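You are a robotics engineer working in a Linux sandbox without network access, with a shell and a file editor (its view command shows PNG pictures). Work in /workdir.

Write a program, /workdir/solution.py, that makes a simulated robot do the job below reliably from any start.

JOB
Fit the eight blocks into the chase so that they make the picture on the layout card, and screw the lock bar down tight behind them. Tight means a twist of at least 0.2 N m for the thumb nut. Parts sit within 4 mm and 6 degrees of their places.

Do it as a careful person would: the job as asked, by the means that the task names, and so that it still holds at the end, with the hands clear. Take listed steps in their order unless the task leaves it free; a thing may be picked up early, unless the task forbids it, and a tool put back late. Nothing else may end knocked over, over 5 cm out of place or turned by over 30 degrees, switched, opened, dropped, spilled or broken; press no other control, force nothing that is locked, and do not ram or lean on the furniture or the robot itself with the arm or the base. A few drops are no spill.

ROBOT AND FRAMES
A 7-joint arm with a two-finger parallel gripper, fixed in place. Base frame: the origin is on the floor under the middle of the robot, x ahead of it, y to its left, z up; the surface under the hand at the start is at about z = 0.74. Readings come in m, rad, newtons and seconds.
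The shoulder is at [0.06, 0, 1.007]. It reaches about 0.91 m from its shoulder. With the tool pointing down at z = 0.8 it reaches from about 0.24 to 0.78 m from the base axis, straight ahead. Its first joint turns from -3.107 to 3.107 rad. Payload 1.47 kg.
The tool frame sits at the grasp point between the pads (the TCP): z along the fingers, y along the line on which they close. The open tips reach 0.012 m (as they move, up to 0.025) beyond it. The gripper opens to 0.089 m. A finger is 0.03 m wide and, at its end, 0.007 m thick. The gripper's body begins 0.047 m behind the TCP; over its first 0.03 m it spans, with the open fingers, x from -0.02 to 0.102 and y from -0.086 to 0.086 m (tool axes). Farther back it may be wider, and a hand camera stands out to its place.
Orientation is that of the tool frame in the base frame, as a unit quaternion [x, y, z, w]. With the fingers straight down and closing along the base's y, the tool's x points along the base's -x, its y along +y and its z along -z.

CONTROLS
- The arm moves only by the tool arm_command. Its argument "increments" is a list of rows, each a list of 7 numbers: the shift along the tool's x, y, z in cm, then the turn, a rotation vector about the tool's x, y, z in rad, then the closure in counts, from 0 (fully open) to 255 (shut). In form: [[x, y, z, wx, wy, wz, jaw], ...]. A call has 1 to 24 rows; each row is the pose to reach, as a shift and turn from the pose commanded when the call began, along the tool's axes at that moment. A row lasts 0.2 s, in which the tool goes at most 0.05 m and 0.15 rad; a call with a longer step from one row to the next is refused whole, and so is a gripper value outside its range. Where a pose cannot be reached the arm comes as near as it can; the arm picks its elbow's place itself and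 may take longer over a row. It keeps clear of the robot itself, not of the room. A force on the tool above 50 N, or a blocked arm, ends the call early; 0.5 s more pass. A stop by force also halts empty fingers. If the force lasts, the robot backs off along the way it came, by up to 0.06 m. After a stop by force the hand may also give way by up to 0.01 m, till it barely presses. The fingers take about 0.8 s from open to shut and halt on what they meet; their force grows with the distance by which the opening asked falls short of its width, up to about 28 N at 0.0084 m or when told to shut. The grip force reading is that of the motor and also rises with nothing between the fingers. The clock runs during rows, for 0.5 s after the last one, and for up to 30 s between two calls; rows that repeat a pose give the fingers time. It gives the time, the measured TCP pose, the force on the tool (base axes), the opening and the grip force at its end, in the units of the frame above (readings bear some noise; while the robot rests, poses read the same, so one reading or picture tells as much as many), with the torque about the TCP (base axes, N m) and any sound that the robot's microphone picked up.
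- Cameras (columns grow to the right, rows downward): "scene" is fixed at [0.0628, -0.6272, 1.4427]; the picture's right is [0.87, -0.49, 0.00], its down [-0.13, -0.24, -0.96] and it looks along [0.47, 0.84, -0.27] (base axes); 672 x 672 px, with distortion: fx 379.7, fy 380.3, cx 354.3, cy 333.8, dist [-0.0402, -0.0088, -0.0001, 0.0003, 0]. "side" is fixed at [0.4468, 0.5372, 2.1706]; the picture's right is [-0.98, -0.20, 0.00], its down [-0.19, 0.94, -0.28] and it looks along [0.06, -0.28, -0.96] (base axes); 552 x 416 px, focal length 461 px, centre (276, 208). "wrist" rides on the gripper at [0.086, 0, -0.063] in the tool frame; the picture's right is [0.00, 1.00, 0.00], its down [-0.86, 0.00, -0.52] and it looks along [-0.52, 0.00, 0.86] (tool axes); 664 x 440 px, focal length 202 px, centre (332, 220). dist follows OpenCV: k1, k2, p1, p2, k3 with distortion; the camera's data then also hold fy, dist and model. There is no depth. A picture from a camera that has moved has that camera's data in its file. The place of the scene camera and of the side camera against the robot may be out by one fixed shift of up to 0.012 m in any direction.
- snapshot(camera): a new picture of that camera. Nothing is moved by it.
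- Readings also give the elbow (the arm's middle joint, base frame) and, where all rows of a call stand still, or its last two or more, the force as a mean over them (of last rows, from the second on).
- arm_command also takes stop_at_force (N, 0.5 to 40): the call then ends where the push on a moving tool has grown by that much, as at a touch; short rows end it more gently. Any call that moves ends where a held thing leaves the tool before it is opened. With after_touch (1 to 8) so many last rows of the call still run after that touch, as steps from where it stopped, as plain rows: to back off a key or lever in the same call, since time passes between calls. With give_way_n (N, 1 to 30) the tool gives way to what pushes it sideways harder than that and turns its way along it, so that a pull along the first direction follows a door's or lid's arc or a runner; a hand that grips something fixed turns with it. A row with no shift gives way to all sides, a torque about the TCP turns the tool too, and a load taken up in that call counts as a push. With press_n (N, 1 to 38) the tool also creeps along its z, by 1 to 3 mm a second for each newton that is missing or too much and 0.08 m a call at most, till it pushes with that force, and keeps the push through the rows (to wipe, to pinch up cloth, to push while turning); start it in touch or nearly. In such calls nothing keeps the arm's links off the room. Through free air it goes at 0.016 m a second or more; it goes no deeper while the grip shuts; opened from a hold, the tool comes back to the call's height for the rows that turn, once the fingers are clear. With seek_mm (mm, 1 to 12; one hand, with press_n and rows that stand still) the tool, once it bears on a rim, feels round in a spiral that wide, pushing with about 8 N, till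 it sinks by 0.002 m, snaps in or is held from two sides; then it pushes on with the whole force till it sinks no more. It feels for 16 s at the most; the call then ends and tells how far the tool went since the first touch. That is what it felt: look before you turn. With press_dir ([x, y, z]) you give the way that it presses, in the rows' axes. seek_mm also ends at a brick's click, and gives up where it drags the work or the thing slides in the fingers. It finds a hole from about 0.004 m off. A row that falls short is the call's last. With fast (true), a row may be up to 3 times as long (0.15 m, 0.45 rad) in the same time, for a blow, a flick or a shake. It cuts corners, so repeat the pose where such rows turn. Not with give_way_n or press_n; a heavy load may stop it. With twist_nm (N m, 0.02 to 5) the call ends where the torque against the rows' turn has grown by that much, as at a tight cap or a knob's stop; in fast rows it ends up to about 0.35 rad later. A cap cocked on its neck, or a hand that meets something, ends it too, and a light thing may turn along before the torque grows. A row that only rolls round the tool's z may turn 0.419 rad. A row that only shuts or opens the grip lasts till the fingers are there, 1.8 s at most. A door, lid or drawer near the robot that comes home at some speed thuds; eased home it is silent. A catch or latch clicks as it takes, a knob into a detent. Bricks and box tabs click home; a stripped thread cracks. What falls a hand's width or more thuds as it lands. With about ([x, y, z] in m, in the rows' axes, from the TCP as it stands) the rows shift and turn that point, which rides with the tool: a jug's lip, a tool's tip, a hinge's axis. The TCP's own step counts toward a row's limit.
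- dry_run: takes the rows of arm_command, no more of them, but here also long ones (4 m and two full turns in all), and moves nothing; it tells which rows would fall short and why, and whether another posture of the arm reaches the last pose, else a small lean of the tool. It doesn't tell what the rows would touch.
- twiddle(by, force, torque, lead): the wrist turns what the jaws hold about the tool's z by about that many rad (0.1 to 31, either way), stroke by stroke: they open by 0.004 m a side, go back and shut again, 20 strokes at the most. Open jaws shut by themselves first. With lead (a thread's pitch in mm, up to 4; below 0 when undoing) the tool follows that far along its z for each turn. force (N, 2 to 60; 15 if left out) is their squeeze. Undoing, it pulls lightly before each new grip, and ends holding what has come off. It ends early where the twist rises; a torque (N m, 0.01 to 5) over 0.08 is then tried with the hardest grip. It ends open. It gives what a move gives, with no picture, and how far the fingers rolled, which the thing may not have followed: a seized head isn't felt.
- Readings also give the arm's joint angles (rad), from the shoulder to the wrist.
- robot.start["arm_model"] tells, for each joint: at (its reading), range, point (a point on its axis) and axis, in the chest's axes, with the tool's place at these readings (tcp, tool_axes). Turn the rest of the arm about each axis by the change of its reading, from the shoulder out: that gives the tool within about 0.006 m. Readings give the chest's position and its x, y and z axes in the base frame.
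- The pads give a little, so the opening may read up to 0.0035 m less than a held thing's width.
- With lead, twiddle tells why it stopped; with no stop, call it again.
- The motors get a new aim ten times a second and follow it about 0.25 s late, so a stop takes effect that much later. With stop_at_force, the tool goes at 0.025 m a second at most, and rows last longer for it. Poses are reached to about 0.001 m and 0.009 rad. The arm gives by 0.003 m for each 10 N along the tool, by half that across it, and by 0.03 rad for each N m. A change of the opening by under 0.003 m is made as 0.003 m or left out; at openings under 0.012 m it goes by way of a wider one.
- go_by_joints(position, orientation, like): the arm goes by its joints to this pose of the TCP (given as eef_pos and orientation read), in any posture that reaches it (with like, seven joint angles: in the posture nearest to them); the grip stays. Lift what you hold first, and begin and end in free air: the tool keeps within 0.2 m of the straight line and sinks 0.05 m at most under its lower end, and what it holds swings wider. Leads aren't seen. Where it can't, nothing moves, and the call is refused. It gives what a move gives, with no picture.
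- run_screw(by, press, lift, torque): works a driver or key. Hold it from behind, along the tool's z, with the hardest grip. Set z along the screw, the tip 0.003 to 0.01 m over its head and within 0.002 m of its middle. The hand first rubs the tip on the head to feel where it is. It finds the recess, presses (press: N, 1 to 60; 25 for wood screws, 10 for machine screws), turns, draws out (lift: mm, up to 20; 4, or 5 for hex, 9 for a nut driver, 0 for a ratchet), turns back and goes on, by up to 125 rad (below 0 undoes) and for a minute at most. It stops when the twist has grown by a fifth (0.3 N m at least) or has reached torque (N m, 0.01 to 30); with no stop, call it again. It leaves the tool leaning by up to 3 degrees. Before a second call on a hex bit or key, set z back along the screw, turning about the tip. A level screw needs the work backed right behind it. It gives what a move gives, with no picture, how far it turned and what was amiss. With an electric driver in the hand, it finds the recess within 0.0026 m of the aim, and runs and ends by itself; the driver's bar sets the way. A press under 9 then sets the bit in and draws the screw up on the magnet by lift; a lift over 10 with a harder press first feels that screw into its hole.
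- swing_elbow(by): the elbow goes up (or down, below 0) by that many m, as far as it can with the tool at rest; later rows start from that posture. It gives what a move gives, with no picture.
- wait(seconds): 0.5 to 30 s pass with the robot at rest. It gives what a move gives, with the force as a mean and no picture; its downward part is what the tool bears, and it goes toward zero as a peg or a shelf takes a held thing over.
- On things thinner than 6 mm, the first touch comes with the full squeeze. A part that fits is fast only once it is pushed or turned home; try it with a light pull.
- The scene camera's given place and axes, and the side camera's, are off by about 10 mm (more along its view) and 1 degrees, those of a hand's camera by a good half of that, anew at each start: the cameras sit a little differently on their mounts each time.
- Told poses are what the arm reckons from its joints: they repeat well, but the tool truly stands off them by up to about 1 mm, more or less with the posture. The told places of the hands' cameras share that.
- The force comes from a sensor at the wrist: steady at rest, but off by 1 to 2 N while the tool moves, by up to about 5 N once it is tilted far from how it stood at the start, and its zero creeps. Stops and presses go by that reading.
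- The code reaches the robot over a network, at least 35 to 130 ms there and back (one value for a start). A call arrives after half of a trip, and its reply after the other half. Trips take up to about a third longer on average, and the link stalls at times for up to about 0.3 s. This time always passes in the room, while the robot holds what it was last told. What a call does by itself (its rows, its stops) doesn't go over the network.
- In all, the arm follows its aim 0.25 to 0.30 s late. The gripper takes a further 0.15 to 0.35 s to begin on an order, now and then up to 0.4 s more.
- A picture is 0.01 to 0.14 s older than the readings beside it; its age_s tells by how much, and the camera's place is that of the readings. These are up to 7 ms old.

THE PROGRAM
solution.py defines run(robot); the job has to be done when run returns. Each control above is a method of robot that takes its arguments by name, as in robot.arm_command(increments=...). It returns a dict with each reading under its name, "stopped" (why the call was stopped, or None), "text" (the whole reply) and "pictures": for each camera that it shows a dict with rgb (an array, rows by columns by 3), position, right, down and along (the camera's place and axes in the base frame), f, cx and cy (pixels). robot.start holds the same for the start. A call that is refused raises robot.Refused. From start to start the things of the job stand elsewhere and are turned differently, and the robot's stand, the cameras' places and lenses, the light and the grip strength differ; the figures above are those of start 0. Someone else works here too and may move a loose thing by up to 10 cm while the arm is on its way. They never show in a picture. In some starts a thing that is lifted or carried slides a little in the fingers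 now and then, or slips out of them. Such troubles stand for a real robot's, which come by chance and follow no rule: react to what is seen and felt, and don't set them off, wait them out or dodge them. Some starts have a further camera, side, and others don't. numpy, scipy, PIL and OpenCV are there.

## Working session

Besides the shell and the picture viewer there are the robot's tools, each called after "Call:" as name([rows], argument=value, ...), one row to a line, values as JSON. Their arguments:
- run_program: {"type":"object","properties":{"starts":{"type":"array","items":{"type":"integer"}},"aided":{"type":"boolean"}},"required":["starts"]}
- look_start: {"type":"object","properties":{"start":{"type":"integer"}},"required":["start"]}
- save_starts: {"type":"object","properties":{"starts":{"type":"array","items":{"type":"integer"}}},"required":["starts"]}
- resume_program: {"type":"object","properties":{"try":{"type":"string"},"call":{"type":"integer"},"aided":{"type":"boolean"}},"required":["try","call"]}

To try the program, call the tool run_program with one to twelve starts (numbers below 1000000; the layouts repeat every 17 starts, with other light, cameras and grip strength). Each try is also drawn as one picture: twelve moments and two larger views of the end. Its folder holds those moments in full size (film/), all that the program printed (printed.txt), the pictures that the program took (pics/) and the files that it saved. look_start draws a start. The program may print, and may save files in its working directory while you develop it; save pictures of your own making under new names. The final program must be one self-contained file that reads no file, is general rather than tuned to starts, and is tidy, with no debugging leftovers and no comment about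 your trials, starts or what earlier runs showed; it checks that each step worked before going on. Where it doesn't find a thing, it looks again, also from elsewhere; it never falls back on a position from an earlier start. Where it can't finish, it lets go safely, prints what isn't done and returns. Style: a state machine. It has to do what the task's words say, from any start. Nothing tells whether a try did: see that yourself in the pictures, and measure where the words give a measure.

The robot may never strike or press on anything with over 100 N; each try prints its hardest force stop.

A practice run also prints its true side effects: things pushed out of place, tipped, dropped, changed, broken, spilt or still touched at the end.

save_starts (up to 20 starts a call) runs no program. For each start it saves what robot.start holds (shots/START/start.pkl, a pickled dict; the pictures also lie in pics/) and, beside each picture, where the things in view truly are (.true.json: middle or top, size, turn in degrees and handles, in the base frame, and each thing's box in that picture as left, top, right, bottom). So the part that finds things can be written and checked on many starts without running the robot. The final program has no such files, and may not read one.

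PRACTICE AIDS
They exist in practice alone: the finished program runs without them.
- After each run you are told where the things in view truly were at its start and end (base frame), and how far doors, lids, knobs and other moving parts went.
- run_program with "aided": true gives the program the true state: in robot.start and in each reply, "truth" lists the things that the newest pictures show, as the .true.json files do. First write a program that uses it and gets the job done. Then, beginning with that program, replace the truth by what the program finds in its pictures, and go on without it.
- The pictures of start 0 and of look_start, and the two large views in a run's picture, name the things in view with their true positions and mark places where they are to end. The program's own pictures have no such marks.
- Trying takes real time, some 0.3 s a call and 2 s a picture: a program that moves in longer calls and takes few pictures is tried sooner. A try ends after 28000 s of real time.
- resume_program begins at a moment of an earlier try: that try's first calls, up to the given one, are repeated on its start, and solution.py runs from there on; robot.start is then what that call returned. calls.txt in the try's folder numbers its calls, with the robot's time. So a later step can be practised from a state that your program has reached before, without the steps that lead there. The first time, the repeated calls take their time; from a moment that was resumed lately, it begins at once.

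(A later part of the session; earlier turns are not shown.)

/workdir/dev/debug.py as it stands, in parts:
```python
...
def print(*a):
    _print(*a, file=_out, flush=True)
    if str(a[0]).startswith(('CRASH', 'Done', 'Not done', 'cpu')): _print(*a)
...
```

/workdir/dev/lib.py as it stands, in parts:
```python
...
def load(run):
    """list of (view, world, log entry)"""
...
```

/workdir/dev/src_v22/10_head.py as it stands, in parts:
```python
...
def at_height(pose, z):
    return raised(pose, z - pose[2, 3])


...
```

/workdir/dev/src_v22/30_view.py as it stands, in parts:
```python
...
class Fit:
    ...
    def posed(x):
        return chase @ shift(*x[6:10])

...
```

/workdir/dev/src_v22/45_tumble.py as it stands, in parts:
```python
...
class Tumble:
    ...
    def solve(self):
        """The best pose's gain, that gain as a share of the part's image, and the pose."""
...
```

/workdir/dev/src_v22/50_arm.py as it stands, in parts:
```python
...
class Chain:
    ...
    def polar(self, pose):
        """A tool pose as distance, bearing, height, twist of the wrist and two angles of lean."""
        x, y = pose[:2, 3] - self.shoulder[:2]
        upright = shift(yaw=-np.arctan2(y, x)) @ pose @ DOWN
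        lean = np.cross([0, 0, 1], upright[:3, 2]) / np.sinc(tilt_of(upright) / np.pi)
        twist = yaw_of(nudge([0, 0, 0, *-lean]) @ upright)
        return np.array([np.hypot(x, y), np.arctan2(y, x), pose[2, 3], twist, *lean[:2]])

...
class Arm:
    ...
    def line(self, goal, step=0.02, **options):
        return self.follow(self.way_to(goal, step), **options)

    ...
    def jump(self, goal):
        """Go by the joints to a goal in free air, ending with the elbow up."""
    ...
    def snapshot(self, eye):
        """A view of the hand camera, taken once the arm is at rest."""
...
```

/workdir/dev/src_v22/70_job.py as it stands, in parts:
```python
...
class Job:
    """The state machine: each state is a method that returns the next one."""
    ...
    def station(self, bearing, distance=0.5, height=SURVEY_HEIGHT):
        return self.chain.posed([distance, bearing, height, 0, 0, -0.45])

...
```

```bash
cd /workdir && cat src/60_plan.py; cat dev/debug.py; cat dev/mk.sh; free -g; df -h /workdir /tmp
```

```text
# --------------------------------------------------------------------------- planning

CARRY_HEIGHT = 45 * MM
CARRY_STEP, FREE_STEP = 10 * MM, 30 * MM
BRINK = 0.16
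FINGER_ROOM = 2 * MM
RELEASE = 5.5 * MM
SET_BACK = 17.5 * MM
SLIGHT_LEANS = (0.0, -0.15)
LEANS = (0.0, -0.2, 0.2, -0.35, 0.35, -0.5, 0.5)
MOST_LEAN = np.radians(54)


def rest_poses(part, grip):
    """The most upright pose in which a held part can be put on a floor, and the pose it falls to.

    A part in a rough grip is put down as it lay. Such a part, or the small nut on its side, may
    be let go just above the floor, where the fingers' corners keep it from touching.
    """
    closing = grip.tool[:3, 1]
    up = np.eye(3)[0 if abs(closing[2]) > 0.7 else 2]
    ahead = np.cross(up, closing) / np.linalg.norm(np.cross(up, closing))

    def standing(degrees):
        turn = nudge([0, 0, 0, 0, np.radians(degrees), 0]) @ flat
        return raised(turn, -part.lowest(turn))

    flat = rigid(part.pose[:3, :3] if grip.rough else [ahead, np.cross(up, ahead), up], 0)
    slight = (0, 15, -15) if part.kind == "nut" else (0, 15, -15, 30, -30)
    for degrees in slight + (90, -90, 75, -75, 105, -105, 180):
        pose = standing(degrees)
        if tilt_of(pose @ grip.tool @ DOWN) < MOST_LEAN:
            hand = carry(pose @ grip.tool, hand_points(round(grip.width / MM)))[:, 2].min()
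            may_fall = grip.rough or part.kind == "nut" and tilt_of(pose) > 1
            if hand > (-9 * MM if may_fall else FINGER_ROOM):
                return (pose if hand > FINGER_ROOM else raised(pose, 6.5 * MM - hand),
                        standing(90 * round(degrees / 90)))
    return None


@lru_cache(maxsize=None)
def rescues(part):
    """All grips on a part, each with the least tilt that the part can be given with it."""
    rests = [(grip, rest_poses(part, grip)) for grip in grips_all_round(part)]
    return [(grip, tilt_of(poses[0])) for grip, poses in rests if poses]


def righting_grips(part, most_tilt=4.0):
    """Grips on a tumbled part; the nearer to upright they can bring it, the better."""
    return [replace(grip, cost=grip.cost + 0.2 * tilt ** 2) for grip, tilt in rescues(part)
            if tilt < most_tilt]


class Planner:
    """Chooses grips, spots and ways that the arm reaches and that touch nothing."""

    def __init__(self, world, chain):
        self.world, self.chain = world, chain
        self.chance = np.random.default_rng(0)

    def lifted(self, part, pose):
        return raised(pose, max(35 * MM, self.world.table + CARRY_HEIGHT - part.lowest(pose)))

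    def hover(self, part, pose, grip):
        """The tool pose from which the fingers come down on a part."""
        tool = pose @ grip.tool
        way = tool[:3, 2] if part.tumbled else np.array([0, 0, 1])
        return shift(*way / way[2] * (self.lifted(part, pose) - pose)[2, 3]) @ tool

    def reaches(self, tool, wary=True):
        """Whether the arm gets to a pose without winding up or flipping its wrist."""
        most = 2.7 if wary else 2.95
        joints = self.chain.solve(tool) if abs(self.chain.polar(tool)[3]) < most else None
        return joints is not None and joints[5] > 0.15 and abs(joints[6]) < most + 0.05

    def workable(self, part, pose, grip, opening, left_out=()):
        """Whether the hand can come down on a part at a pose and work its fingers there."""
        tool, hover = pose @ grip.tool, self.hover(part, pose, grip)
        steps = [(tool, opening), (tool, (opening + grip.width) / 2), (tool, grip.width),
                 (between(tool, hover, 0.4), opening), (hover, opening)]
        wary = not grip.rough
        rooms = (self.world.room(*step, [part, *left_out], wary=wary) for step in steps)
        return (all(room > FINGER_ROOM for room in rooms)
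                and self.reaches(tool, wary) and self.reaches(hover, wary))

    def goal(self, part, grip):
        return self.world.chase @ shift(y=grip.set_back) @ part.home

    def fitting_grips(self, part):
        """The grips with which a part can be put in its place."""
        if part.kind == "nut":
            return grips_of(part, (0.0,))
        grips = list(grips_of(part, SLIGHT_LEANS))
        if part.kind == "block":
            grips += [replace(grip, set_back=SET_BACK, cost=grip.cost + 0.02) for grip in grips]
        grips = [grip for grip in grips
                 if self.workable(part, self.goal(part, grip), grip, grip.width + MM)]
        return [grip for grip in grips
                if self.workable(part, self.goal(part, grip), grip, grip.width + RELEASE)] or grips

    def pick(self, part, pose, grips, left_out=()):
        """The best of some grips that can be taken on a part at a pose, with its opening.

        After several tries on a part, chance has a growing say, so that another grip is tried.
        """
        def effort(grip):
            _, _, _, twist, roll, pitch = self.chain.polar(pose @ grip.tool)
            return (grip.cost + 2 * MM * abs(twist) ** 1.5 + 0.15 * np.hypot(roll, pitch)
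                    + 3 * MM * max(0, part.tries - 4) * self.chance.random())

        grips = sorted((grip for grip in grips if tilt_of(pose @ grip.tool @ DOWN) < MOST_LEAN),
                       key=effort)
        for spare in (14 * MM, 8 * MM):
            for grip in grips:
                opening = min(grip.width + spare, FULL_GAP)
                if self.workable(part, pose, grip, opening, left_out):
                    return replace(grip, opening=opening)
        return None

    def clearing(self, part):
        """The part, or else a neighbour that keeps the fingers from it, with a grip to move it."""
        def grip_on(one, left_out=()):
            plain = not one.tumbled and self.pick(one, one.pose, grips_of(one, LEANS), left_out)
            return plain or self.pick(one, one.pose, righting_grips(one), left_out)

        def rough_grip_on(one):
            return self.pick(one, one.pose, rough_grips(one))

        near = [other for other in self.world.movable() if other.pose is not None
                and other is not part and apart(other.pose, part.pose) < 0.11]
        near.sort(key=lambda other: (other.fitted, apart(other.pose, part.pose)))
        in_the_way = (other for other in near if grip_on(part, [other]))
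        for parts, plan in (([part], grip_on), (in_the_way, grip_on), ([part], rough_grip_on),
                            (near, grip_on)):
            for one in parts:
                grip = plan(one)
                if grip is not None:
                    return one, grip
        raise Trouble(f"the fingers cannot get at the {part.name}")

    def free_spots(self, part, near):
        """Spots of the open table with room for a part; near ones well inside its edge first."""
        world, size = self.world, np.abs(part.boxes[:, :2]).max()
        spots = world.chase[:2, 3] + lattice((-0.5, 0.5), (-0.5, 0.5), 0.02)
        spots = np.c_[spots, np.full(len(spots), world.table)]
        distance = np.linalg.norm((spots - self.chain.shoulder)[:, :2], axis=1)
        inland = world.inland(spots[:, :2])
        free = (0.33 < distance) & (distance < 0.62) & (inland > size + 0.04)
        card, boxes = world.card_body()
        free &= box_distance(carry(inverse(card), spots), boxes).min(1) > size + 0.05
        for pose, boxes in world.part_bodies(part) + [(world.chase, PLATE_BOXES)]:
            free &= footprint_distance(carry(inverse(pose), spots), boxes) > size + 0.035
        cost = np.linalg.norm(spots - near[:3, 3], axis=1) + 4 * np.maximum(0, BRINK - inland)
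        return spots[free][np.argsort(cost[free])]

    def parking(self, part, grip, near):
        """A pose in which a held part can be put down, and then be taken up in a better grip."""
        poses = rest_poses(part, grip)
        if not poses:
            raise Trouble(f"the {part.name} cannot be put down as it is held")
        tilt = tilt_of(poses[1])
        next_grips = (righting_grips(part, tilt - 0.6) if tilt > 1
                      else self.fitting_grips(part) or grips_of(part, LEANS))
        twists = sorted(np.linspace(-2.4, 2.4, 9), key=abs)
        for spot in self.free_spots(part, near)[::3]:
            bearing = self.chain.polar(shift(*spot) @ DOWN)[1]
            for twist in twists:
                pose, fallen = shift(*spot, bearing + twist) @ poses
                if (self.workable(part, pose, grip, grip.width + RELEASE)
                        and (grip.rough or self.pick(part, fallen, next_grips))):
                    return pose
        raise Trouble(f"no free spot for the {part.name}")

    def ways(self, start, goal):
        """The corners of ways from a start to a goal: direct, then higher or nearer the robot."""
        first, last = self.chain.polar(start), self.chain.polar(goal)
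        yield [first, last]
        for slant, lift, distance in itertools.product((0, 0.25, 0.5, -0.25), (0, 0.025, 0.06),
                                                       (1, 0.55, 0.48, 0.41, 0.34)):
            height = max(first[2], last[2]) + lift
            inner = [np.r_[min(distance, end[0]), end[1], height, end[3:]] for end in (first, last)]
            inner[0][1] += slant * (last[1] - first[1])
            yield [first, *inner, last]

    def route(self, start, goal, gap, held=None, cargo=None):
        """Poses from a start to a goal that pass by everything, with ample room if there is any.

        A part that falls rolls on, so it is carried slowly and well inside the table's edge.
        """
        def room(pose):
            return self.world.room(pose, gap, [held], cargo)

        def inland(way):
            spots = np.array([self.chain.posed(corner)[:2, 3] for corner in way])
            return round(min(BRINK, self.world.inland(spots).min()), 2)

        def poses(way, step):
            return [pose for leg in zip(way, way[1:]) for pose in self.chain.sweep(*leg, step)]

        ways = list(self.ways(start, goal))
        if held:
            ways.sort(key=inland, reverse=True)
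        at_ends = min(room(start), room(goal)) - 2 * MM
        for need, way in itertools.product((0.012, FINGER_ROOM), ways):
            if all(room(pose) > min(need, at_ends) for pose in poses(way, CARRY_STEP)):
                return poses(way, CARRY_STEP if held else FREE_STEP)
        raise Trouble("no clear way for the hand")

    def lookouts(self, spot):
        """Tool poses, in the order of the wrist's twist, from which a spot is seen closely."""
        distance, bearing = self.chain.polar(shift(*spot) @ DOWN)[:2]
        for nearer in np.arange(0, 0.25, 0.03):
            tools = [self.chain.posed([max(distance - nearer, 0.26), bearing,
                                       self.world.table + 0.105, twist, 0, 0])
                     for twist in np.linspace(-2.1, 2.1, 15)]
            tools = [tool for tool in tools
                     if self.world.room(tool, FULL_GAP) > 0.015 and self.reaches(tool)]
            if len(tools) > 4:
                return tools
        raise Trouble("no room for a close look")

    def entry(self, part, set_back):
        """The offset from its place at which a block passes its neighbours with most room."""
        world = self.world
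        offsets = lattice((-3 * MM, 3 * MM), (set_back, set_back + 5 * MM), 0.25 * MM)
        own = np.unique(body_points(part.boxes)[:, :2], axis=0) + part.home[:2, 3]
        room = np.full(len(offsets), 2.5 * MM)
        for other in world.parts:
            if other.fitted:
                local = inverse(other.pose) @ world.chase
                points = (offsets[:, None] + own).reshape(-1, 2) @ local[:2, :2].T + local[:2, 3]
                room = np.minimum(room, footprint_distance(points, other.boxes)
                                  .reshape(len(offsets), -1).min(1))
        wanted = np.array([0, max(set_back, 2.5 * MM)])
        return offsets[np.argmax(room - 0.1 * np.abs(offsets - wanted).sum(1))]

    def twister(self, nut, yaw):
        """The tool pose that has the finger tips round the head of a nut on its stud."""
        return self.world.chase @ nut.home @ tips_at([0, 0, 16 * MM], yaw, NUT_WIDTH)

    def stroke(self, nut):
        """The widest run of hand yaws over which a nut on its stud can be turned."""
        def clear(yaw):
            tool = self.twister(nut, yaw)
            return (self.world.room(tool, NUT_WIDTH + RELEASE, [nut]) > FINGER_ROOM
                    and self.reaches(tool))

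        runs = []
        for side in (0, 180):
            yaws = np.radians(side + np.arange(-45, 46, 5))
            runs += [list(run) for free, run in itertools.groupby(yaws, clear) if free]
        widest = max(runs, key=len, default=[])
        if not widest or widest[-1] - widest[0] < 1.1 * KNURL:
            raise Trouble(f"no room to turn the {nut.name}")
        return widest[0], widest[-1]

    def pusher(self, part):
        """For a block that lags behind its place: the tool pose that has shut fingers behind it."""
        world = self.world
        x, y, z, _, _, turn = np.abs(world.offset_of(part))
        if not (part.kind == "block" and max(x, z) < 4 * MM and y < 0.025 and turn < 0.15
                and part.pushes < 4 and world.lag_of(part) > (0.8 + 0.2 * part.pushes) * MM):
            return None
        back = part.boxes[:, 1, 1].max()
        row = part.boxes[part.boxes[:, 1, 1] > back - MM][:, 0]
        places = np.arange(row.min() + 4 * MM, row.max() - 4 * MM, 2 * MM)
        places = sorted(places, key=lambda x: abs(x - part.boxes[:, 0].mean()))
        for place, lean, yaw in itertools.product(places, (0, 0.12, 0.24), (0, np.pi)):
            x, y, _ = carry(inverse(world.chase) @ part.pose, [place, back + 16 * MM, 0])
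            tool = (world.chase @ nudge([x, y + 17 * MM * lean, 5 * MM, lean, 0, 0])
                    @ tips_at([0, 0, 0], yaw, 0.0))
            if world.room(tool, 0.0, [part]) > FINGER_ROOM and self.reaches(tool):
                return tool
        return None


# ---- development only
import pickle as _pk, time as _tm, traceback as _tb
np.set_printoptions(suppress=True, linewidth=200, precision=1)
_LOG = []; _S = dict(job=None, truth=None, calls=0, state='')
def _mm(pose): return np.round(six_of(pose) * [1e3, 1e3, 1e3, 57.3, 57.3, 57.3], 1)
_out = open('dbg.txt', 'w') if __name__ != 'solution' else None; _print = print
def print(*a):
    _print(*a, file=_out, flush=True)
    if str(a[0]).startswith(('CRASH', 'Done', 'Not done', 'cpu')): _print(*a)
class _Spy:
    def __init__(s, r): s._r = r
    def __getattr__(s, n):
        a = getattr(s._r, n)
        if n in ('start', 'Refused'): return a
        def f(*x, **k):
            o = a(*x, **k); _S['calls'] += 1
            if n == 'snapshot': _S['truth'] = o.get('truth'); _S['pic'] = dict(o['pictures']['wrist']); _S['pic']['rgb'] = cv2.imencode('.jpg', np.uint8(_S['pic']['rgb']), [cv2.IMWRITE_JPEG_QUALITY, 98, cv2.IMWRITE_JPEG_SAMPLING_FACTOR, cv2.IMWRITE_JPEG_SAMPLING_FACTOR_444])[1].ravel()
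            j = _S['job']
            if n not in ('snapshot',) and (o.get('stopped') or any(q in k for q in ('stop_at_force', 'press_n', 'twist_nm', 'torque'))):
                where = ''
                if j.world.chase is not None and j.part is not None:
                    T = rigid(Rotation.from_quat(o['orientation']).as_matrix(), o['eef_pos'])
                    where = _mm(inverse(j.world.chase @ j.part.home) @ T @ (j.hold if j.hold is not None else DOWN))
                    F = np.array(o['force']) @ j.world.chase[:3, :3]
                    st = (o.get('stopped') or '')
                    print(f"    #{_S['calls']} {n[:4]} {where} F{F} gap {o['finger_gap']*1e3:.1f}", 'TWIST%s' % k['twist_nm'] if 'torque grew' in st else 'TOUCH' if 'changed by as much' in st else st[:150])
            return o
        return f
_look = Job.look
def look(s):
    v = _look(s); w = s.world
    _LOG.append(dict(tag=_S['state'], pic=_S['pic'], p=v.tool[:3, 3], R=v.tool[:3, :3], gap=s.arm.gap, q=s.arm.joints, truth=_S['truth'], call=_S['calls'],
                     mount=w.eye.mount, gains=w.eye.gains, chase=w.chase, card=w.card, table=w.table, hold=s.hold, part=s.part and s.part.name, width=s.grip and s.grip.width,
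                     poses=[(p.pose, p.fitted) for p in w.parts], tumbled=[p.tumbled for p in w.parts]))
    return v
Job.look = look
_see = Job.see_hold
def see_hold(s, view):
    h = s.hold; ok = _see(s, view); print('    hold', ok, 'change', _mm(inverse(h) @ s.hold)); return ok
Job.see_hold = see_hold
_solve = Tumble.solve
def solve(s):
    r = _solve(s); t = [(np.round(np.array(t['centre'])*1e3), t.get('tilt', 0)) for t in (_S['truth'] or []) if t['name'] in s.part.name and np.linalg.norm(t['centre'][:2] - r[2][:2, 3]) < .15]
    print('    tumble', s.part.name, 'share %.2f' % r[1], 'tilt %.0f' % np.degrees(tilt_of(r[2])), carry(r[2], (s.part.corners.max(0) + s.part.corners.min(0)) / 2) * 1e3, 'true', *[x for y in t for x in y], 'chase', carry(inverse(s.world.chase), r[2][:3, 3]) * 1e3)
    _LOG[-1].setdefault('finds', []).append((s.part.name, r)); return r
Tumble.solve = solve
_wring = Job.wring_nut
def wring_nut(s):
    t = _wring(s); e, b = s.planner.stroke(s.part); tr = ''
    if _S['truth'] is not None:
        tr = [(x['yaw'] - np.degrees(yaw_of(s.world.chase))) % 360 // 1 for x in s.arm.robot.snapshot(camera='wrist')['truth'] if 'nut' in x['name'] and x['centre'][2] > .765]
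    print('    WRING', s.part.name[:5], '%.0f..%.0f' % (np.degrees(e), np.degrees(b)), 'grip', s.arm.reply['gripper_force'], ' '.join('%.0f' % (100 * x) for x in t), '|', *tr); return t
Job.wring_nut = wring_nut
def _wrap(name):
    f = getattr(Job, name)
    def g(s):
        _S['state'] = name
        if name not in ('choose',): print(f"[{s.arm.reply['clock']:.0f}s #{_S['calls']} v{len(_LOG)}] {name} {s.part.name if s.part else ''}", (f'w{s.grip.width*1e3:.0f} back{s.grip.set_back*1e3:.0f} aside{int(s.aside)} tumbled{int(s.part.tumbled)} rough{int(s.grip.rough)} {s.grip.tool[:3,3]*1e3} y{s.grip.tool[:3,1]} lean {s.grip.lean*57.3:.0f} tilt {tilt_of(s.arm.tool@DOWN)*57.3:.0f}' if name == 'grasp' else ''), (f'q {np.round(s.arm.joints,1)}' if name in('grasp','seat_block') else ''))
        r = f(s)
        if name == 'calibrate': print('    mount', _mm(s.world.eye.mount), 'table %.4f' % s.world.table, 'card', _mm(inverse(s.world.chase) @ s.world.card), 'missing', [p.name for p in s.world.parts if p.pose is None])
        if name == 'inspect' and s.part.pose is not None: print('    offset', _mm(inverse(s.world.chase @ s.part.home) @ s.part.pose))
        return r
    setattr(Job, name, g)
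for _n in 'locate calibrate survey choose approach grasp bring seat_block seat_bar start_nut screw_nut inspect push_home set_aside recover finish review hunt reach_nut tighten_nut'.split():
    if hasattr(Job, _n): _wrap(_n)
def run(robot):
    job = Job(_Spy(robot)); _S['job'] = job; t0 = _tm.process_time()
    try: job.run()
    except Exception: print('CRASH', _tb.format_exc())
    finally:
        w = job.world
        print('cpu', round(_tm.process_time() - t0), 'views', len(_LOG))
        if w.chase is not None: print('CHASE', *np.round([*w.chase[:3, 3], yaw_of(w.chase)], 5).tolist())
        _pk.dump(_LOG, open('log.pkl', 'wb'))
cd /workdir; cat src/*.py dev/debug.py $1 > solution.py; python3 -c "import solution"
               total        used        free      shared  buff/cache   available
Mem:               3           0           3           0           0           3
Swap:              0           0           0
Filesystem      Size  Used Avail Use% Mounted on
/dev/vda        252G   13G   70G  15% /
/dev/vda        252G   13G   70G  15% /
```

```bash
cd /workdir && cat runs/058_start402/printed.txt; ls runs/058_start402/pics | wc -l; cat runs/058_start404/printed.txt; ls runs/058_start404/pics | wc -l; ls runs/058_start409/pics | wc -l;  ls runs/058_start411/pics | wc -l; grep -n "swing\|joints" runs/058_start406/calls.txt | head -20; sed -n 640,800p runs/058_start406/calls.txt | awk '{printf "%s:%s:%s  ", $1,$2,substr($4,1,4)}'; cat runs/058_start406/pics/944_wrist.json; cat dev/peek.py; ls runs/058_start406/pics | grep png | tr '\n' ' '
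```

```text
200
Trouble: the corner block slipped out of the fingers
Trouble: the branch block slipped out of the fingers
Trouble: the branch block slipped out of the fingers
276
216
310
2:2 4.0 s go_by_joints
414:414 461.9 s swing_elbow
703:703 870.9 s swing_elbow
716:716 891.5 s swing_elbow
719:719 898.3 s swing_elbow
731:731 917.9 s swing_elbow
735:735 922.3 s swing_elbow
738:738 928.4 s swing_elbow
746:746 937.8 s swing_elbow
758:758 958.2 s swing_elbow
762:762 962.6 s swing_elbow
770:770 972.8 s swing_elbow
779:779 985.9 s swing_elbow
783:783 994.6 s swing_elbow
787:787 999.0 s swing_elbow
792:792 1006.4 s swing_elbow
797:797 1012.4 s swing_elbow
804:804 1028.6 s swing_elbow
808:808 1032.8 s swing_elbow
815:815 1042.0 s swing_elbow
640:766.8:snap  641:768.2:wait  642:768.4:snap  643:769.8:wait  644:771.8:arm_  645:772.8:arm_  646:773.0:snap  647:774.6:wait  648:774.8:snap  649:776.1:wait  650:776.4:snap  651:777.7:wait  652:782.6:arm_  653:783.6:arm_  654:783.9:snap  655:785.2:wait  656:785.5:snap  657:786.8:wait  658:787.1:snap  659:788.4:wait  660:794.6:arm_  661:798.0:arm_  662:799.1:arm_  663:799.3:snap  664:800.6:wait  665:800.9:snap  666:802.3:wait  667:802.5:snap  668:803.9:wait  669:816.7:arm_  670:818.5:arm_  671:818.7:snap  672:820.1:arm_  673:824.1:arm_  674:825.0:arm_  675:826.6:arm_  676:828.8:arm_  677:835.6:arm_  678:838.5:arm_  679:838.8:snap  680:840.1:wait  681:840.4:snap  682:842.2:arm_  683:846.6:arm_  684:848.0:arm_  685:850.2:arm_  686:851.6:arm_  687:854.0:arm_  688:856.0:arm_  689:856.2:snap  690:857.5:wait  691:857.8:snap  692:859.1:wait  693:859.3:snap  694:860.6:wait  695:863.3:arm_  696:864.4:arm_  697:864.6:snap  698:865.9:wait  699:866.1:snap  700:867.5:wait  701:867.7:snap  702:869.0:wait  703:870.9:swin  704:875.5:arm_  705:876.5:arm_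  706:876.7:snap  707:878.0:wait  708:878.3:snap  709:879.6:wait  710:879.8:snap  711:881.1:wait  712:887.2:arm_  713:888.4:arm_  714:889.4:arm_  715:890.4:arm_  716:891.5:swin  717:895.5:arm_  718:895.7:snap  719:898.3:swin  720:903.0:arm_  721:904.0:arm_  722:904.2:snap  723:905.5:wait  724:905.7:snap  725:907.0:wait  726:907.2:snap  727:908.5:wait  728:914.2:arm_  729:915.3:arm_  730:916.8:arm_  731:917.9:swin  732:919.3:arm_  733:920.3:arm_  734:921.3:arm_  735:922.3:swin  736:925.8:arm_  737:926.0:snap  738:928.4:swin  739:931.4:arm_  740:931.7:snap  741:933.1:wait  742:933.4:snap  743:934.7:wait  744:934.9:snap  745:936.2:wait  746:937.8:swin  747:943.4:arm_  748:944.4:arm_  749:944.7:snap  750:946.0:wait  751:946.2:snap  752:947.5:wait  753:947.8:snap  754:949.1:wait  755:954.6:arm_  756:955.6:arm_  757:957.1:arm_  758:958.2:swin  759:959.5:arm_  760:960.5:arm_  761:961.5:arm_  762:962.6:swin  763:966.1:arm_  764:966.3:snap  765:967.6:wait  766:967.9:snap  767:969.2:wait  768:969.5:snap  769:970.8:wait  770:972.8:swin  771:977.2:arm_  772:978.2:arm_  773:978.4:snap  774:981.2:wait  775:981.4:snap  776:982.7:wait  777:983.0:snap  778:984.3:wait  779:985.9:swin  780:991.0:arm_  781:992.0:arm_  782:993.5:arm_  783:994.6:swin  784:995.9:arm_  785:996.9:arm_  786:997.9:arm_  787:999.0:swin  788:1002.4:arm_  789:1002.6:snap  790:1003.9:wait  791:1004.1:snap  792:1006.4:swin  793:1008.8:arm_  794:1009.1:snap  795:1010.4:wait  796:1010.6:snap  797:1012.4:swin  798:1018.0:arm_  799:1019.1:arm_  800:1019.3:snap  {"position": [0.4387, 0.3275, 0.8914], "right": [-0.638, -0.7701, 0.0039], "down": [-0.6596, 0.549, 0.5133], "along": [-0.3974, 0.3249, -0.8582], "f": 202.2, "cx": 332.0, "cy": 220.0, "age_s": 0.044}def run(robot):
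    s = robot.start
    print([l for l in s["text"].splitlines() if not l.startswith(("chest", "elbow", "joint", "truth"))])
    print([(t["centre"], t["yaw"]) for t in robot.snapshot(camera="wrist")["truth"] if "nut" in t["name"]])
000_scene.png 000_side.png 000_wrist.png 005_wrist.png 007_wrist.png 009_wrist.png 013_wrist.png 015_wrist.png 017_wrist.png 021_wrist.png 023_wrist.png 025_wrist.png 029_wrist.png 031_wrist.png 033_wrist.png 036_wrist.png 039_wrist.png 041_wrist.png 044_wrist.png 047_wrist.png 050_wrist.png 052_wrist.png 055_wrist.png 058_wrist.png 060_wrist.png 065_wrist.png 067_wrist.png 069_wrist.png 073_wrist.png 075_wrist.png 077_wrist.png 083_wrist.png 085_wrist.png 087_wrist.png 094_wrist.png 096_wrist.png 098_wrist.png 101_wrist.png 104_wrist.png 106_wrist.png 111_wrist.png 113_wrist.png 115_wrist.png 137_wrist.png 139_wrist.png 141_wrist.png 147_wrist.png 149_wrist.png 151_wrist.png 157_wrist.png 159_wrist.png 161_wrist.png 164_wrist.png 169_wrist.png 171_wrist.png 174_wrist.png 192_wrist.png 194_wrist.png 196_wrist.png 209_wrist.png 212_wrist.png 214_wrist.png 218_wrist.png 223_wrist.png 225_wrist.png 227_wrist.png 230_wrist.png 232_wrist.png 235_wrist.png 240_wrist.png 242_wrist.png 245_wrist.png 267_wrist.png 283_wrist.png 285_wrist.png 287_wrist.png 291_wrist.png 293_wrist.png 295_wrist.png 301_wrist.png 303_wrist.png 305_wrist.png 308_wrist.png 310_wrist.png 312_wrist.png 318_wrist.png 320_wrist.png 322_wrist.png 338_wrist.png 340_wrist.png 342_wrist.png 346_wrist.png 348_wrist.png 350_wrist.png 356_wrist.png 358_wrist.png 360_wrist.png 363_wrist.png 365_wrist.png 367_wrist.png 372_wrist.png 395_wrist.png 397_wrist.png 400_wrist.png 402_wrist.png 404_wrist.png 409_wrist.png 411_wrist.png 415_wrist.png 433_wrist.png 436_wrist.png 438_wrist.png 440_wrist.png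 445_wrist.png 447_wrist.png 449_wrist.png 452_wrist.png 454_wrist.png 460_wrist.png 479_wrist.png 481_wrist.png 483_wrist.png 487_wrist.png 491_wrist.png 494_wrist.png 498_wrist.png 500_wrist.png 502_wrist.png 515_wrist.png 528_wrist.png 530_wrist.png 533_wrist.png 537_wrist.png 539_wrist.png 541_wrist.png 546_wrist.png 548_wrist.png 550_wrist.png 554_wrist.png 556_wrist.png 558_wrist.png 564_wrist.png 566_wrist.png 568_wrist.png 571_wrist.png 573_wrist.png 575_wrist.png 582_wrist.png 584_wrist.png 586_wrist.png 590_wrist.png 592_wrist.png 595_wrist.png 599_wrist.png 601_wrist.png 603_wrist.png 608_wrist.png 610_wrist.png 612_wrist.png 617_wrist.png 619_wrist.png 621_wrist.png 625_wrist.png 627_wrist.png 629_wrist.png 634_wrist.png 636_wrist.png 638_wrist.png 641_wrist.png 646_wrist.png 656_wrist.png 659_wrist.png 661_wrist.png 665_wrist.png 667_wrist.png 670_wrist.png 674_wrist.png 678_wrist.png 680_wrist.png 682_wrist.png 684_wrist.png 690_wrist.png 692_wrist.png 694_wrist.png 698_wrist.png 700_wrist.png 702_wrist.png 707_wrist.png 709_wrist.png 711_wrist.png 716_wrist.png 718_wrist.png 720_wrist.png 724_wrist.png 733_wrist.png 735_wrist.png 743_wrist.png 745_wrist.png 747_wrist.png 752_wrist.png 754_wrist.png 756_wrist.png 761_wrist.png 763_wrist.png 765_wrist.png 773_wrist.png 777_wrist.png 779_wrist.png 781_wrist.png 793_wrist.png 796_wrist.png 798_wrist.png 800_wrist.png 805_wrist.png 807_wrist.png 809_wrist.png 821_wrist.png 823_wrist.png 825_wrist.png 830_wrist.png 832_wrist.png 834_wrist.png 846_wrist.png 848_wrist.png 851_wrist.png 853_wrist.png 858_wrist.png 868_wrist.png 870_wrist.png 872_wrist.png 875_wrist.png 878_wrist.png 882_wrist.png 884_wrist.png 886_wrist.png 890_wrist.png 892_wrist.png 895_wrist.png 901_wrist.png 903_wrist.png 905_wrist.png 910_wrist.png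 912_wrist.png 914_wrist.png 918_wrist.png 920_wrist.png 922_wrist.png 930_wrist.png 932_wrist.png 934_wrist.png 940_wrist.png 942_wrist.png 944_wrist.png 
```

```bash
cd /workdir && dmesg 2>/dev/null | tail -5; ls -la --time-style=full-iso runs/058_start40[249]/pics runs/058_start411/pics | grep -B1 "^$" ; ls -la --time-style=full-iso runs/058_start411/pics | tail -1; ls -la --time-style=full-iso runs/058_*/printed.txt; cat > solution.py <<'E'
def run(robot):
    s = robot.start
    print(s["text"])
    print(s["arm_model"]["range"] if "arm_model" in s else None)
E
python - <<'E'
import json,glob,numpy as np
last=None
for f in sorted(glob.glob('/workdir/runs/058_start406/pics/*_wrist.json')):
    n=int(f.split('/')[-1][:3])
    if n<660: continue
    j=json.load(open(f))
    if last is None or np.linalg.norm(np.subtract(j['position'],last))>0.003: print(n,j['position'],j['right'],j['along'])
    last=j['position']
E
```

```text
-rw-r--r-- 1 agent agent 412154 1970-01-01 00:00:00.000000000 +0000 463_wrist.png

--
-rw-r--r-- 1 agent agent 410090 1970-01-01 00:00:00.000000000 +0000 505_wrist.png

--
-rw-r--r-- 1 agent agent 392349 1970-01-01 00:00:00.000000000 +0000 481_wrist.png

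-rw-r--r-- 1 agent agent 387439 1970-01-01 00:00:00.000000000 +0000 577_wrist.png
-rw-r--r-- 1 agent agent  30 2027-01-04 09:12:30.740334884 +0000 runs/058_start400/printed.txt
-rw-r--r-- 1 agent agent  30 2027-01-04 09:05:14.476318939 +0000 runs/058_start401/printed.txt
-rw-r--r-- 1 agent agent   0 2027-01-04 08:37:57.621801852 +0000 runs/058_start402/printed.txt
-rw-r--r-- 1 agent agent  30 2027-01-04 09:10:31.348330521 +0000 runs/058_start403/printed.txt
-rw-r--r-- 1 agent agent 159 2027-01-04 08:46:03.728276880 +0000 runs/058_start404/printed.txt
-rw-r--r-- 1 agent agent 190 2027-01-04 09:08:43.664326585 +0000 runs/058_start405/printed.txt
-rw-r--r-- 1 agent agent 697 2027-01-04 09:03:48.268315789 +0000 runs/058_start406/printed.txt
-rw-r--r-- 1 agent agent 138 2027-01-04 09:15:23.344341193 +0000 runs/058_start407/printed.txt
-rw-r--r-- 1 agent agent 189 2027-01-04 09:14:29.184339214 +0000 runs/058_start408/printed.txt
-rw-r--r-- 1 agent agent   0 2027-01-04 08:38:27.121010084 +0000 runs/058_start409/printed.txt
-rw-r--r-- 1 agent agent 116 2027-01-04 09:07:50.144324629 +0000 runs/058_start410/printed.txt
-rw-r--r-- 1 agent agent   0 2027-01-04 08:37:58.856712318 +0000 runs/058_start411/printed.txt
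661 [0.4387, 0.327, 0.8905] [-0.6394, -0.7689, 0.001] [-0.398, 0.33, -0.8559]
665 [0.3219, 0.4245, 0.8909] [0.6417, 0.767, -0.0042] [0.3931, -0.3337, -0.8568]
674 [0.2823, 0.3783, 0.8817] [0.8865, -0.4627, -0.003] [-0.2415, -0.4571, -0.856]
678 [0.2816, 0.3779, 0.8367] [0.8863, -0.463, -0.0031] [-0.2417, -0.4571, -0.8559]
690 [0.2862, 0.3753, 0.9086] [0.8558, -0.5173, 0.0016] [-0.2656, -0.4421, -0.8567]
698 [0.3408, 0.3395, 0.9083] [0.7684, -0.64, 0.0011] [-0.3293, -0.3968, -0.8567]
707 [0.2003, 0.2873, 0.9088] [0.1628, 0.9867, 0.0017] [0.5108, -0.0827, -0.8557]
716 [0.3158, 0.1924, 0.9081] [-0.9381, -0.3466, -0.0015] [-0.1789, 0.4877, -0.8544]
724 [0.3152, 0.1175, 0.8172] [-0.9822, -0.1865, 0.0254] [-0.186, 0.9411, -0.2822]
733 [0.2199, 0.4246, 0.9159] [0.5705, -0.8214, -0.0013] [0.1963, 0.1379, -0.9708]
743 [0.2936, 0.4762, 0.9089] [0.5705, -0.8212, -0.0024] [-0.4263, -0.2936, -0.8556]
752 [0.2629, 0.5113, 0.9092] [0.9283, -0.3717, 0.0021] [-0.1905, -0.4809, -0.8559]
761 [0.2842, 0.3636, 0.9087] [-0.7881, -0.6155, -0.0024] [-0.3165, 0.4086, -0.8561]
773 [0.3531, 0.3421, 1.0434] [0.7602, -0.6497, -0.0034] [-0.0657, -0.0717, -0.9953]
777 [0.4385, 0.3276, 0.8905] [-0.6388, -0.7693, -0.0] [-0.3966, 0.3294, -0.8569]
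793 [0.4693, 0.4785, 1.095] [0.7635, -0.6458, -0.0015] [-0.0591, -0.0676, -0.9959]
796 [0.1899, 0.6153, 1.0946] [0.9787, -0.2056, -0.001] [-0.0204, -0.0918, -0.9955]
805 [0.4388, 0.327, 0.8906] [-0.6399, -0.7684, -0.0001] [-0.4001, 0.3333, -0.8537]
821 [0.3911, 0.3862, 1.1647] [0.7608, -0.649, 0.0002] [-0.0586, -0.069, -0.9959]
830 [0.4386, 0.3268, 0.8911] [-0.6394, -0.769, -0.0058] [-0.3929, 0.3331, -0.8571]
846 [0.3527, 0.3418, 1.0446] [0.7593, -0.6508, 0.0013] [-0.0592, -0.071, -0.9958]
851 [0.1526, 0.441, 1.0443] [0.9785, -0.206, 0.0038] [-0.0153, -0.0916, -0.9956]
858 [0.4389, 0.3265, 0.8905] [-0.6402, -0.7682, -0.0022] [-0.3958, 0.3323, -0.8561]
868 [0.4703, 0.4775, 1.0942] [0.7569, -0.6535, -0.0001] [-0.0595, -0.0687, -0.9958]
875 [0.1914, 0.6176, 1.0946] [0.9777, -0.21, -0.0022] [-0.0224, -0.0935, -0.9954]
878 [-0.1207, 0.6055, 1.0942] [0.9586, 0.2848, 0.0032] [0.0294, -0.088, -0.9957]
882 [0.648, 0.2226, 1.0947] [0.353, -0.9356, -0.0017] [-0.0861, -0.0308, -0.9959]
890 [0.6833, -0.0873, 1.0945] [-0.1358, -0.9907, -0.0039] [-0.09, 0.0162, -0.9958]
901 [0.2582, 0.5151, 0.9083] [0.9322, -0.3619, 0.0015] [-0.186, -0.4828, -0.8558]
910 [0.2624, 0.5111, 0.9083] [0.9288, -0.3705, 0.0012] [-0.1908, -0.481, -0.8558]
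918 [0.2842, 0.3632, 0.908] [-0.7859, -0.6183, -0.0015] [-0.3184, 0.4067, -0.8562]
930 [0.3914, 0.3879, 1.1649] [0.7596, -0.6504, 0.0014] [-0.0577, -0.0695, -0.996]
940 [0.4387, 0.3275, 0.8914] [-0.638, -0.7701, 0.0039] [-0.3974, 0.325, -0.8582]
```

Call:
resume_program(try="058_start406", call=696)

```text
start 406: the program ran to its end; ended at 864 s after 0 calls; force stops 0; side effects: none; picture: runs/059_start406/film.png
truly, at the start (base frame, m): hook block middle [0.526, 0.085, 0.752], turned 110.0 degrees; large square block middle [0.068, 0.478, 0.752], turned 36.0 degrees; zigzag block middle [0.538, 0.307, 0.752], turned -142.0 degrees; branch block middle [0.147, 0.378, 0.752], turned -65.0 degrees; long block middle [0.222, 0.609, 0.752], turned -138.0 degrees; corner block middle [0.26, 0.5, 0.752], turned -81.0 degrees; short block middle [0.419, 0.193, 0.752], turned -120.0 degrees; small square block middle [0.542, 0.206, 0.752], turned 49.0 degrees; lock bar middle [0.733, 0.213, 0.757], turned 55.0 degrees; thumb nut middle [-0.027, 0.57, 0.751], turned 144.0 degrees; thumb nut middle [0.241, 0.302, 0.751], turned -46.0 degrees; layout card middle [0.542, 0.561, 0.873], turned -28.0 degrees
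truly, at the end (base frame, m): hook block middle [0.368, 0.402, 0.762], turned -40.0 degrees; large square block middle [0.419, 0.361, 0.762], turned -40.0 degrees; zigzag block middle [0.351, 0.382, 0.762], turned -40.0 degrees; branch block middle [0.375, 0.329, 0.762], turned -39.0 degrees; long block middle [0.326, 0.353, 0.762], turned -40.0 degrees; corner block middle [0.369, 0.302, 0.762], turned -40.0 degrees; short block middle [0.3, 0.342, 0.762], turned -40.0 degrees; small square block middle [0.329, 0.317, 0.762], turned -40.0 degrees; lock bar middle [0.417, 0.421, 0.767], turned -40.0 degrees; thumb nut middle [-0.027, 0.57, 0.751], turned 144.0 degrees; thumb nut middle [0.228, 0.429, 0.753], turned -51.0 degrees; layout card middle [0.542, 0.561, 0.873], turned -28.0 degrees
clock: 864.4
eef_pos: [0.2311, 0.431, 0.8457]
orientation: [0.828, 0.56, 0.001, 0.001]
force: [0.0, 0.8, -0.3]
mean force: [0.05, 0.81, -0.27]
moment: [-0.11, -0.02, 0.01]
finger_gap: 0.0889
gripper_force: 0.0
joint angles: [0.698, 0.738, 0.794, 1.58, 2.562, -1.075, -2.686]
elbow: [0.2081, 0.173, 1.1989]
joints allow a turn about the tool's z of: [6.109, -0.698]
chest position: [0.0, 0.0001, 1.0071]
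chest axes: [[1.0, 0.0, 0.0], [0.0, 1.0, 0.0], [0.0, 0.0, 1.0]]
[[-3.05433, 3.05433], [-2.02458, 2.05949], [-3.05433, 3.05433], [-0.05236, 3.15905], [-3.05433, 3.05433], [-1.65806, 3.10669], [-3.05433, 3.05433]]
```

```bash
cd /workdir && cat > dev/flip.py <<'E'

def run(robot):
    np.set_printoptions(suppress=True, precision=2, linewidth=200)
    robot.start["pictures"] = robot.snapshot(camera="wrist")["pictures"]
    job = Job(robot); arm = job.arm
    for d, h in ((0.46, 1.07), (0.4, 0.95), (0.58, 1.0), (0.42, 1.09)):
        print(d, h, arm.chain.solve(job.station(0.5, d, h)))
    arm.line(at_height(arm.aim, 1.09)); print(arm.joints)
    b = arm.chain.polar(arm.aim)[1]
    for d, h, lean in ((0.42, 1.09, -0.45), (0.42, 1.09, -0.8), (0.45, 1.12, -1.1)):
        goal = arm.chain.posed([d, b, h, 0, 0, lean])
        try:
            t = arm.reply['clock']
            print(d, h, lean, arm.chain.solve(goal)); print(arm.jump(goal), arm.joints, arm.reply['clock'] - t); print(arm.reply['text'][:300])
            if abs(arm.joints[4]) < 1: break
        except robot.Refused as e: print('refused', e)
E
cat src/*.py dev/flip.py > solution.py; python - <<'E'
import json,glob,numpy as np
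last=None
for f in sorted(glob.glob('/workdir/runs/058_start406/pics/*_wrist.json')):
    n=int(f.split('/')[-1][:3])
    if n<540 or n>666: continue
    j=json.load(open(f))
    if last is None or np.linalg.norm(np.subtract(j['position'],last))>0.003: print(n,j['position'],j['right'],j['along'])
    last=j['position']
E
sed -n 515,640p runs/058_start406/calls.txt | awk '{printf "%s:%s:%s  ", $1,$2,substr($4,1,4)}'
python - <<'E'
import pickle,glob,numpy as np
np.set_printoptions(suppress=True,precision=2)
for f in sorted(glob.glob('/workdir/runs/0[3-5]*/log.pkl')):
    try: L=pickle.load(open(f,'rb'))
    except Exception as e: continue
    q=np.array([v['q'] for v in L if 'q' in v])
    if len(q) and np.abs(q[:,4]).max()>1.2:
        i=np.where(np.abs(q[:,4])>1.2)[0]
        print(f,len(q),[(int(k),L[k]['tag'],L[k]['part'],q[k][[2,4,5]].round(1).tolist()) for k in i[:4]], len(i))
E
```

```text
541 [0.4384, 0.327, 0.8906] [-0.6402, -0.7682, 0.0002] [-0.3962, 0.3299, -0.8568]
546 [0.3216, 0.4251, 0.8898] [0.6444, 0.7647, -0.0005] [0.3982, -0.3362, -0.8534]
554 [0.7795, 0.2847, 0.8919] [0.8153, -0.579, -0.0006] [-0.3012, -0.4234, -0.8544]
564 [0.7788, 0.2847, 0.8467] [0.8155, -0.5788, -0.0007] [-0.3014, -0.4235, -0.8542]
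582 [0.7815, 0.2826, 0.9085] [0.7894, -0.6139, -0.0006] [-0.3192, -0.4098, -0.8545]
590 [0.8185, 0.2405, 0.9086] [0.3022, -0.9533, 0.0015] [-0.4915, -0.1572, -0.8566]
599 [0.6731, 0.2718, 0.9083] [0.6746, 0.7383, 0.0049] [0.3856, -0.3467, -0.8551]
608 [0.7179, 0.1303, 0.9089] [-0.9754, 0.2204, -0.0022] [0.1157, 0.5034, -0.8562]
617 [0.4382, 0.3256, 0.8915] [-0.6447, -0.7644, -0.0047] [-0.3942, 0.3377, -0.8547]
625 [0.7829, 0.2861, 0.8925] [0.8309, -0.5564, -0.002] [-0.2909, -0.4315, -0.8539]
634 [0.7827, 0.2861, 0.8472] [0.831, -0.5564, -0.0017] [-0.2908, -0.4317, -0.8538]
646 [0.487, 0.3693, 0.8932] [-0.6403, -0.7681, 0.0019] [-0.3982, 0.3299, -0.8559]
656 [0.4793, 0.3755, 0.8829] [-0.6396, -0.7688, 0.0012] [-0.398, 0.3298, -0.8561]
659 [0.4387, 0.327, 0.8905] [-0.6394, -0.7689, 0.001] [-0.398, 0.33, -0.8559]
665 [0.3219, 0.4245, 0.8909] [0.6417, 0.767, -0.0042] [0.3931, -0.3337, -0.8568]
515:600.0:arm_  516:600.1:snap  517:601.1:wait  518:601.2:snap  519:602.3:wait  520:602.3:snap  521:603.4:wait  522:604.8:arm_  523:604.9:snap  524:606.0:wait  525:606.2:snap  526:607.5:wait  527:607.7:snap  528:609.1:wait  529:610.7:arm_  530:611.7:arm_  531:613.5:arm_  532:614.7:arm_  533:617.4:arm_  534:617.6:snap  535:618.9:wait  536:619.2:snap  537:620.5:wait  538:620.7:snap  539:622.0:wait  540:624.6:arm_  541:625.6:arm_  542:625.8:snap  543:627.1:wait  544:627.4:snap  545:628.7:wait  546:629.2:snap  547:630.6:wait  548:635.3:arm_  549:636.2:arm_  550:636.5:snap  551:637.8:wait  552:638.0:snap  553:639.4:wait  554:639.6:snap  555:640.9:wait  556:646.6:arm_  557:650.1:arm_  558:651.1:arm_  559:651.3:snap  560:652.6:wait  561:652.9:snap  562:654.2:wait  563:654.4:snap  564:655.8:wait  565:662.4:arm_  566:663.5:arm_  567:663.8:snap  568:665.1:wait  569:665.4:snap  570:666.9:wait  571:667.2:snap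  572:668.5:wait  573:674.5:arm_  574:676.5:arm_  575:676.8:snap  576:678.1:wait  577:678.3:snap  578:679.6:wait  579:679.8:snap  580:681.1:wait  581:682.4:arm_  582:685.6:arm_  583:686.6:arm_  584:686.8:snap  585:688.1:wait  586:688.4:snap  587:689.7:wait  588:690.0:snap  589:691.3:wait  590:692.7:arm_  591:692.9:snap  592:695.2:arm_  593:701.0:arm_  594:705.9:arm_  595:706.1:snap  596:707.6:arm_  597:708.6:arm_  598:709.6:arm_  599:710.6:arm_  600:714.4:arm_  601:716.2:arm_  602:717.8:arm_  603:719.0:arm_  604:720.7:arm_  605:721.0:snap  606:723.3:arm_  607:724.5:arm_  608:724.7:snap  609:726.0:wait  610:726.4:snap  611:732.5:arm_  612:734.0:arm_  613:735.0:arm_  614:735.2:snap  615:736.6:wait  616:736.8:snap  617:738.1:wait  618:738.4:snap  619:739.7:wait  620:743.8:arm_  621:745.6:arm_  622:745.8:snap  623:747.5:arm_  624:750.6:arm_  625:751.6:arm_  626:752.1:snap  627:753.7:arm_  628:754.0:snap  629:755.5:wait  630:755.7:snap  631:757.0:wait  632:757.2:snap  633:759.0:arm_  634:760.0:arm_  635:761.8:arm_  636:763.0:arm_  637:765.0:arm_  638:765.2:snap  639:766.6:wait  640:766.8:snap  /workdir/runs/030_start111/log.pkl 113 [(101, 'set_aside', 'left thumb nut', [-0.3, -1.7, 0.4])] 1
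/workdir/runs/030_start115/log.pkl 105 [(88, 'set_aside', 'left thumb nut', [-0.7, -1.5, 0.2])] 1
/workdir/runs/057_start309/log.pkl 110 [(94, 'set_aside', 'right thumb nut', [-0.7, -1.5, 0.2]), (103, 'set_aside', 'right thumb nut', [-0.5, -1.6, 0.3])] 2
```

Call:
resume_program(try="058_start406", call=696)

```text
start 406: the program ran to its end; ended at 873 s after 3 calls; force stops 0; side effects: none; picture: runs/060_start406/film.png
truly, at the start (base frame, m): hook block middle [0.526, 0.085, 0.752], turned 110.0 degrees; large square block middle [0.068, 0.478, 0.752], turned 36.0 degrees; zigzag block middle [0.538, 0.307, 0.752], turned -142.0 degrees; branch block middle [0.147, 0.378, 0.752], turned -65.0 degrees; long block middle [0.222, 0.609, 0.752], turned -138.0 degrees; corner block middle [0.26, 0.5, 0.752], turned -81.0 degrees; short block middle [0.419, 0.193, 0.752], turned -120.0 degrees; small square block middle [0.542, 0.206, 0.752], turned 49.0 degrees; lock bar middle [0.733, 0.213, 0.757], turned 55.0 degrees; thumb nut middle [-0.027, 0.57, 0.751], turned 144.0 degrees; thumb nut middle [0.241, 0.302, 0.751], turned -46.0 degrees; layout card middle [0.542, 0.561, 0.873], turned -28.0 degrees
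truly, at the end (base frame, m): hook block middle [0.368, 0.402, 0.762], turned -40.0 degrees; large square block middle [0.419, 0.361, 0.762], turned -40.0 degrees; zigzag block middle [0.351, 0.382, 0.762], turned -40.0 degrees; branch block middle [0.375, 0.329, 0.762], turned -39.0 degrees; long block middle [0.326, 0.353, 0.762], turned -40.0 degrees; corner block middle [0.369, 0.302, 0.762], turned -40.0 degrees; short block middle [0.3, 0.342, 0.762], turned -40.0 degrees; small square block middle [0.329, 0.317, 0.762], turned -40.0 degrees; lock bar middle [0.417, 0.421, 0.767], turned -40.0 degrees; thumb nut middle [-0.027, 0.57, 0.751], turned 144.0 degrees; thumb nut middle [0.228, 0.429, 0.753], turned -51.0 degrees
0.46 1.07 [ 0.5  -0.4   0.    2.3   0.    0.79 -0.  ]
0.4 0.95 [ 0.5  -0.5   0.    2.73  0.    0.45 -0.  ]
0.58 1.0 [ 0.5   0.06  0.    2.04  0.    0.59 -0.  ]
0.42 1.09 [ 0.5  -0.54  0.    2.35  0.    0.88 -0.  ]
[ 1.08  0.58  0.24  0.92  3.01 -1.66 -3.06]
0.42 1.09 -0.45 [ 1.19 -0.54  0.    2.35  0.    0.88 -0.  ]
True [ 1.16 -0.55  0.03  2.35  0.02  0.88 -0.02] 5.2999999999999545
clock: 873.4
eef_pos: [0.2146, 0.3902, 1.0902]
orientation: [0.806, 0.548, 0.186, -0.124]
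force: [0.6, 0.7, -0.6]
moment: [-0.04, -0.01, 0.03]
finger_gap: 0.0889
gripper_force: 0.1
joint angles: [1.159, -0.546, 0.03, 2.354, 0.021, 0.883, -0.017]
elbow: [0.016, -0.098, 1.2848]
chest position: [0.0, 0
```

```bash
cd /workdir && python - <<'E'
import pickle,glob,numpy as np
np.set_printoptions(suppress=True,precision=2,linewidth=200)
for f in sorted(glob.glob('/workdir/runs/05[67]*/log.pkl')):
    L=pickle.load(open(f,'rb'))
    c=np.array([(np.array(v['pic']['position'])-v['p'])@v['R'] for v in L])*1e3
    d=np.linalg.norm(c-np.median(c,0),axis=1)
    print(f,len(L),np.median(c,0),c.std(0),np.percentile(d,[50,80,95,100]))
E
```

```text
/workdir/runs/056_start308/log.pkl 74 [ 86.22  -0.17 -63.26] [0.17 0.18 0.17] [0.25 0.36 0.47 0.76]
/workdir/runs/056_start309/log.pkl 80 [ 86.22  -0.13 -63.33] [0.15 0.17 0.17] [0.25 0.35 0.41 0.52]
/workdir/runs/056_start310/log.pkl 73 [ 86.2   -0.09 -63.32] [0.16 0.16 0.15] [0.26 0.34 0.42 0.56]
/workdir/runs/056_start311/log.pkl 82 [ 86.21  -0.1  -63.34] [0.15 0.17 0.17] [0.24 0.38 0.47 0.56]
/workdir/runs/057_start305/log.pkl 105 [ 86.19  -0.08 -63.3 ] [0.18 0.16 0.17] [0.24 0.37 0.48 0.53]
/workdir/runs/057_start308/log.pkl 73 [ 86.21  -0.15 -63.31] [0.13 0.17 0.17] [0.24 0.33 0.47 0.56]
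/workdir/runs/057_start309/log.pkl 110 [ 86.2  -0.1 -63.3] [0.15 0.16 0.17] [0.27 0.36 0.41 0.61]
/workdir/runs/057_start310/log.pkl 68 [ 86.13  -0.11 -63.33] [0.15 0.18 0.18] [0.25 0.35 0.44 0.83]
```

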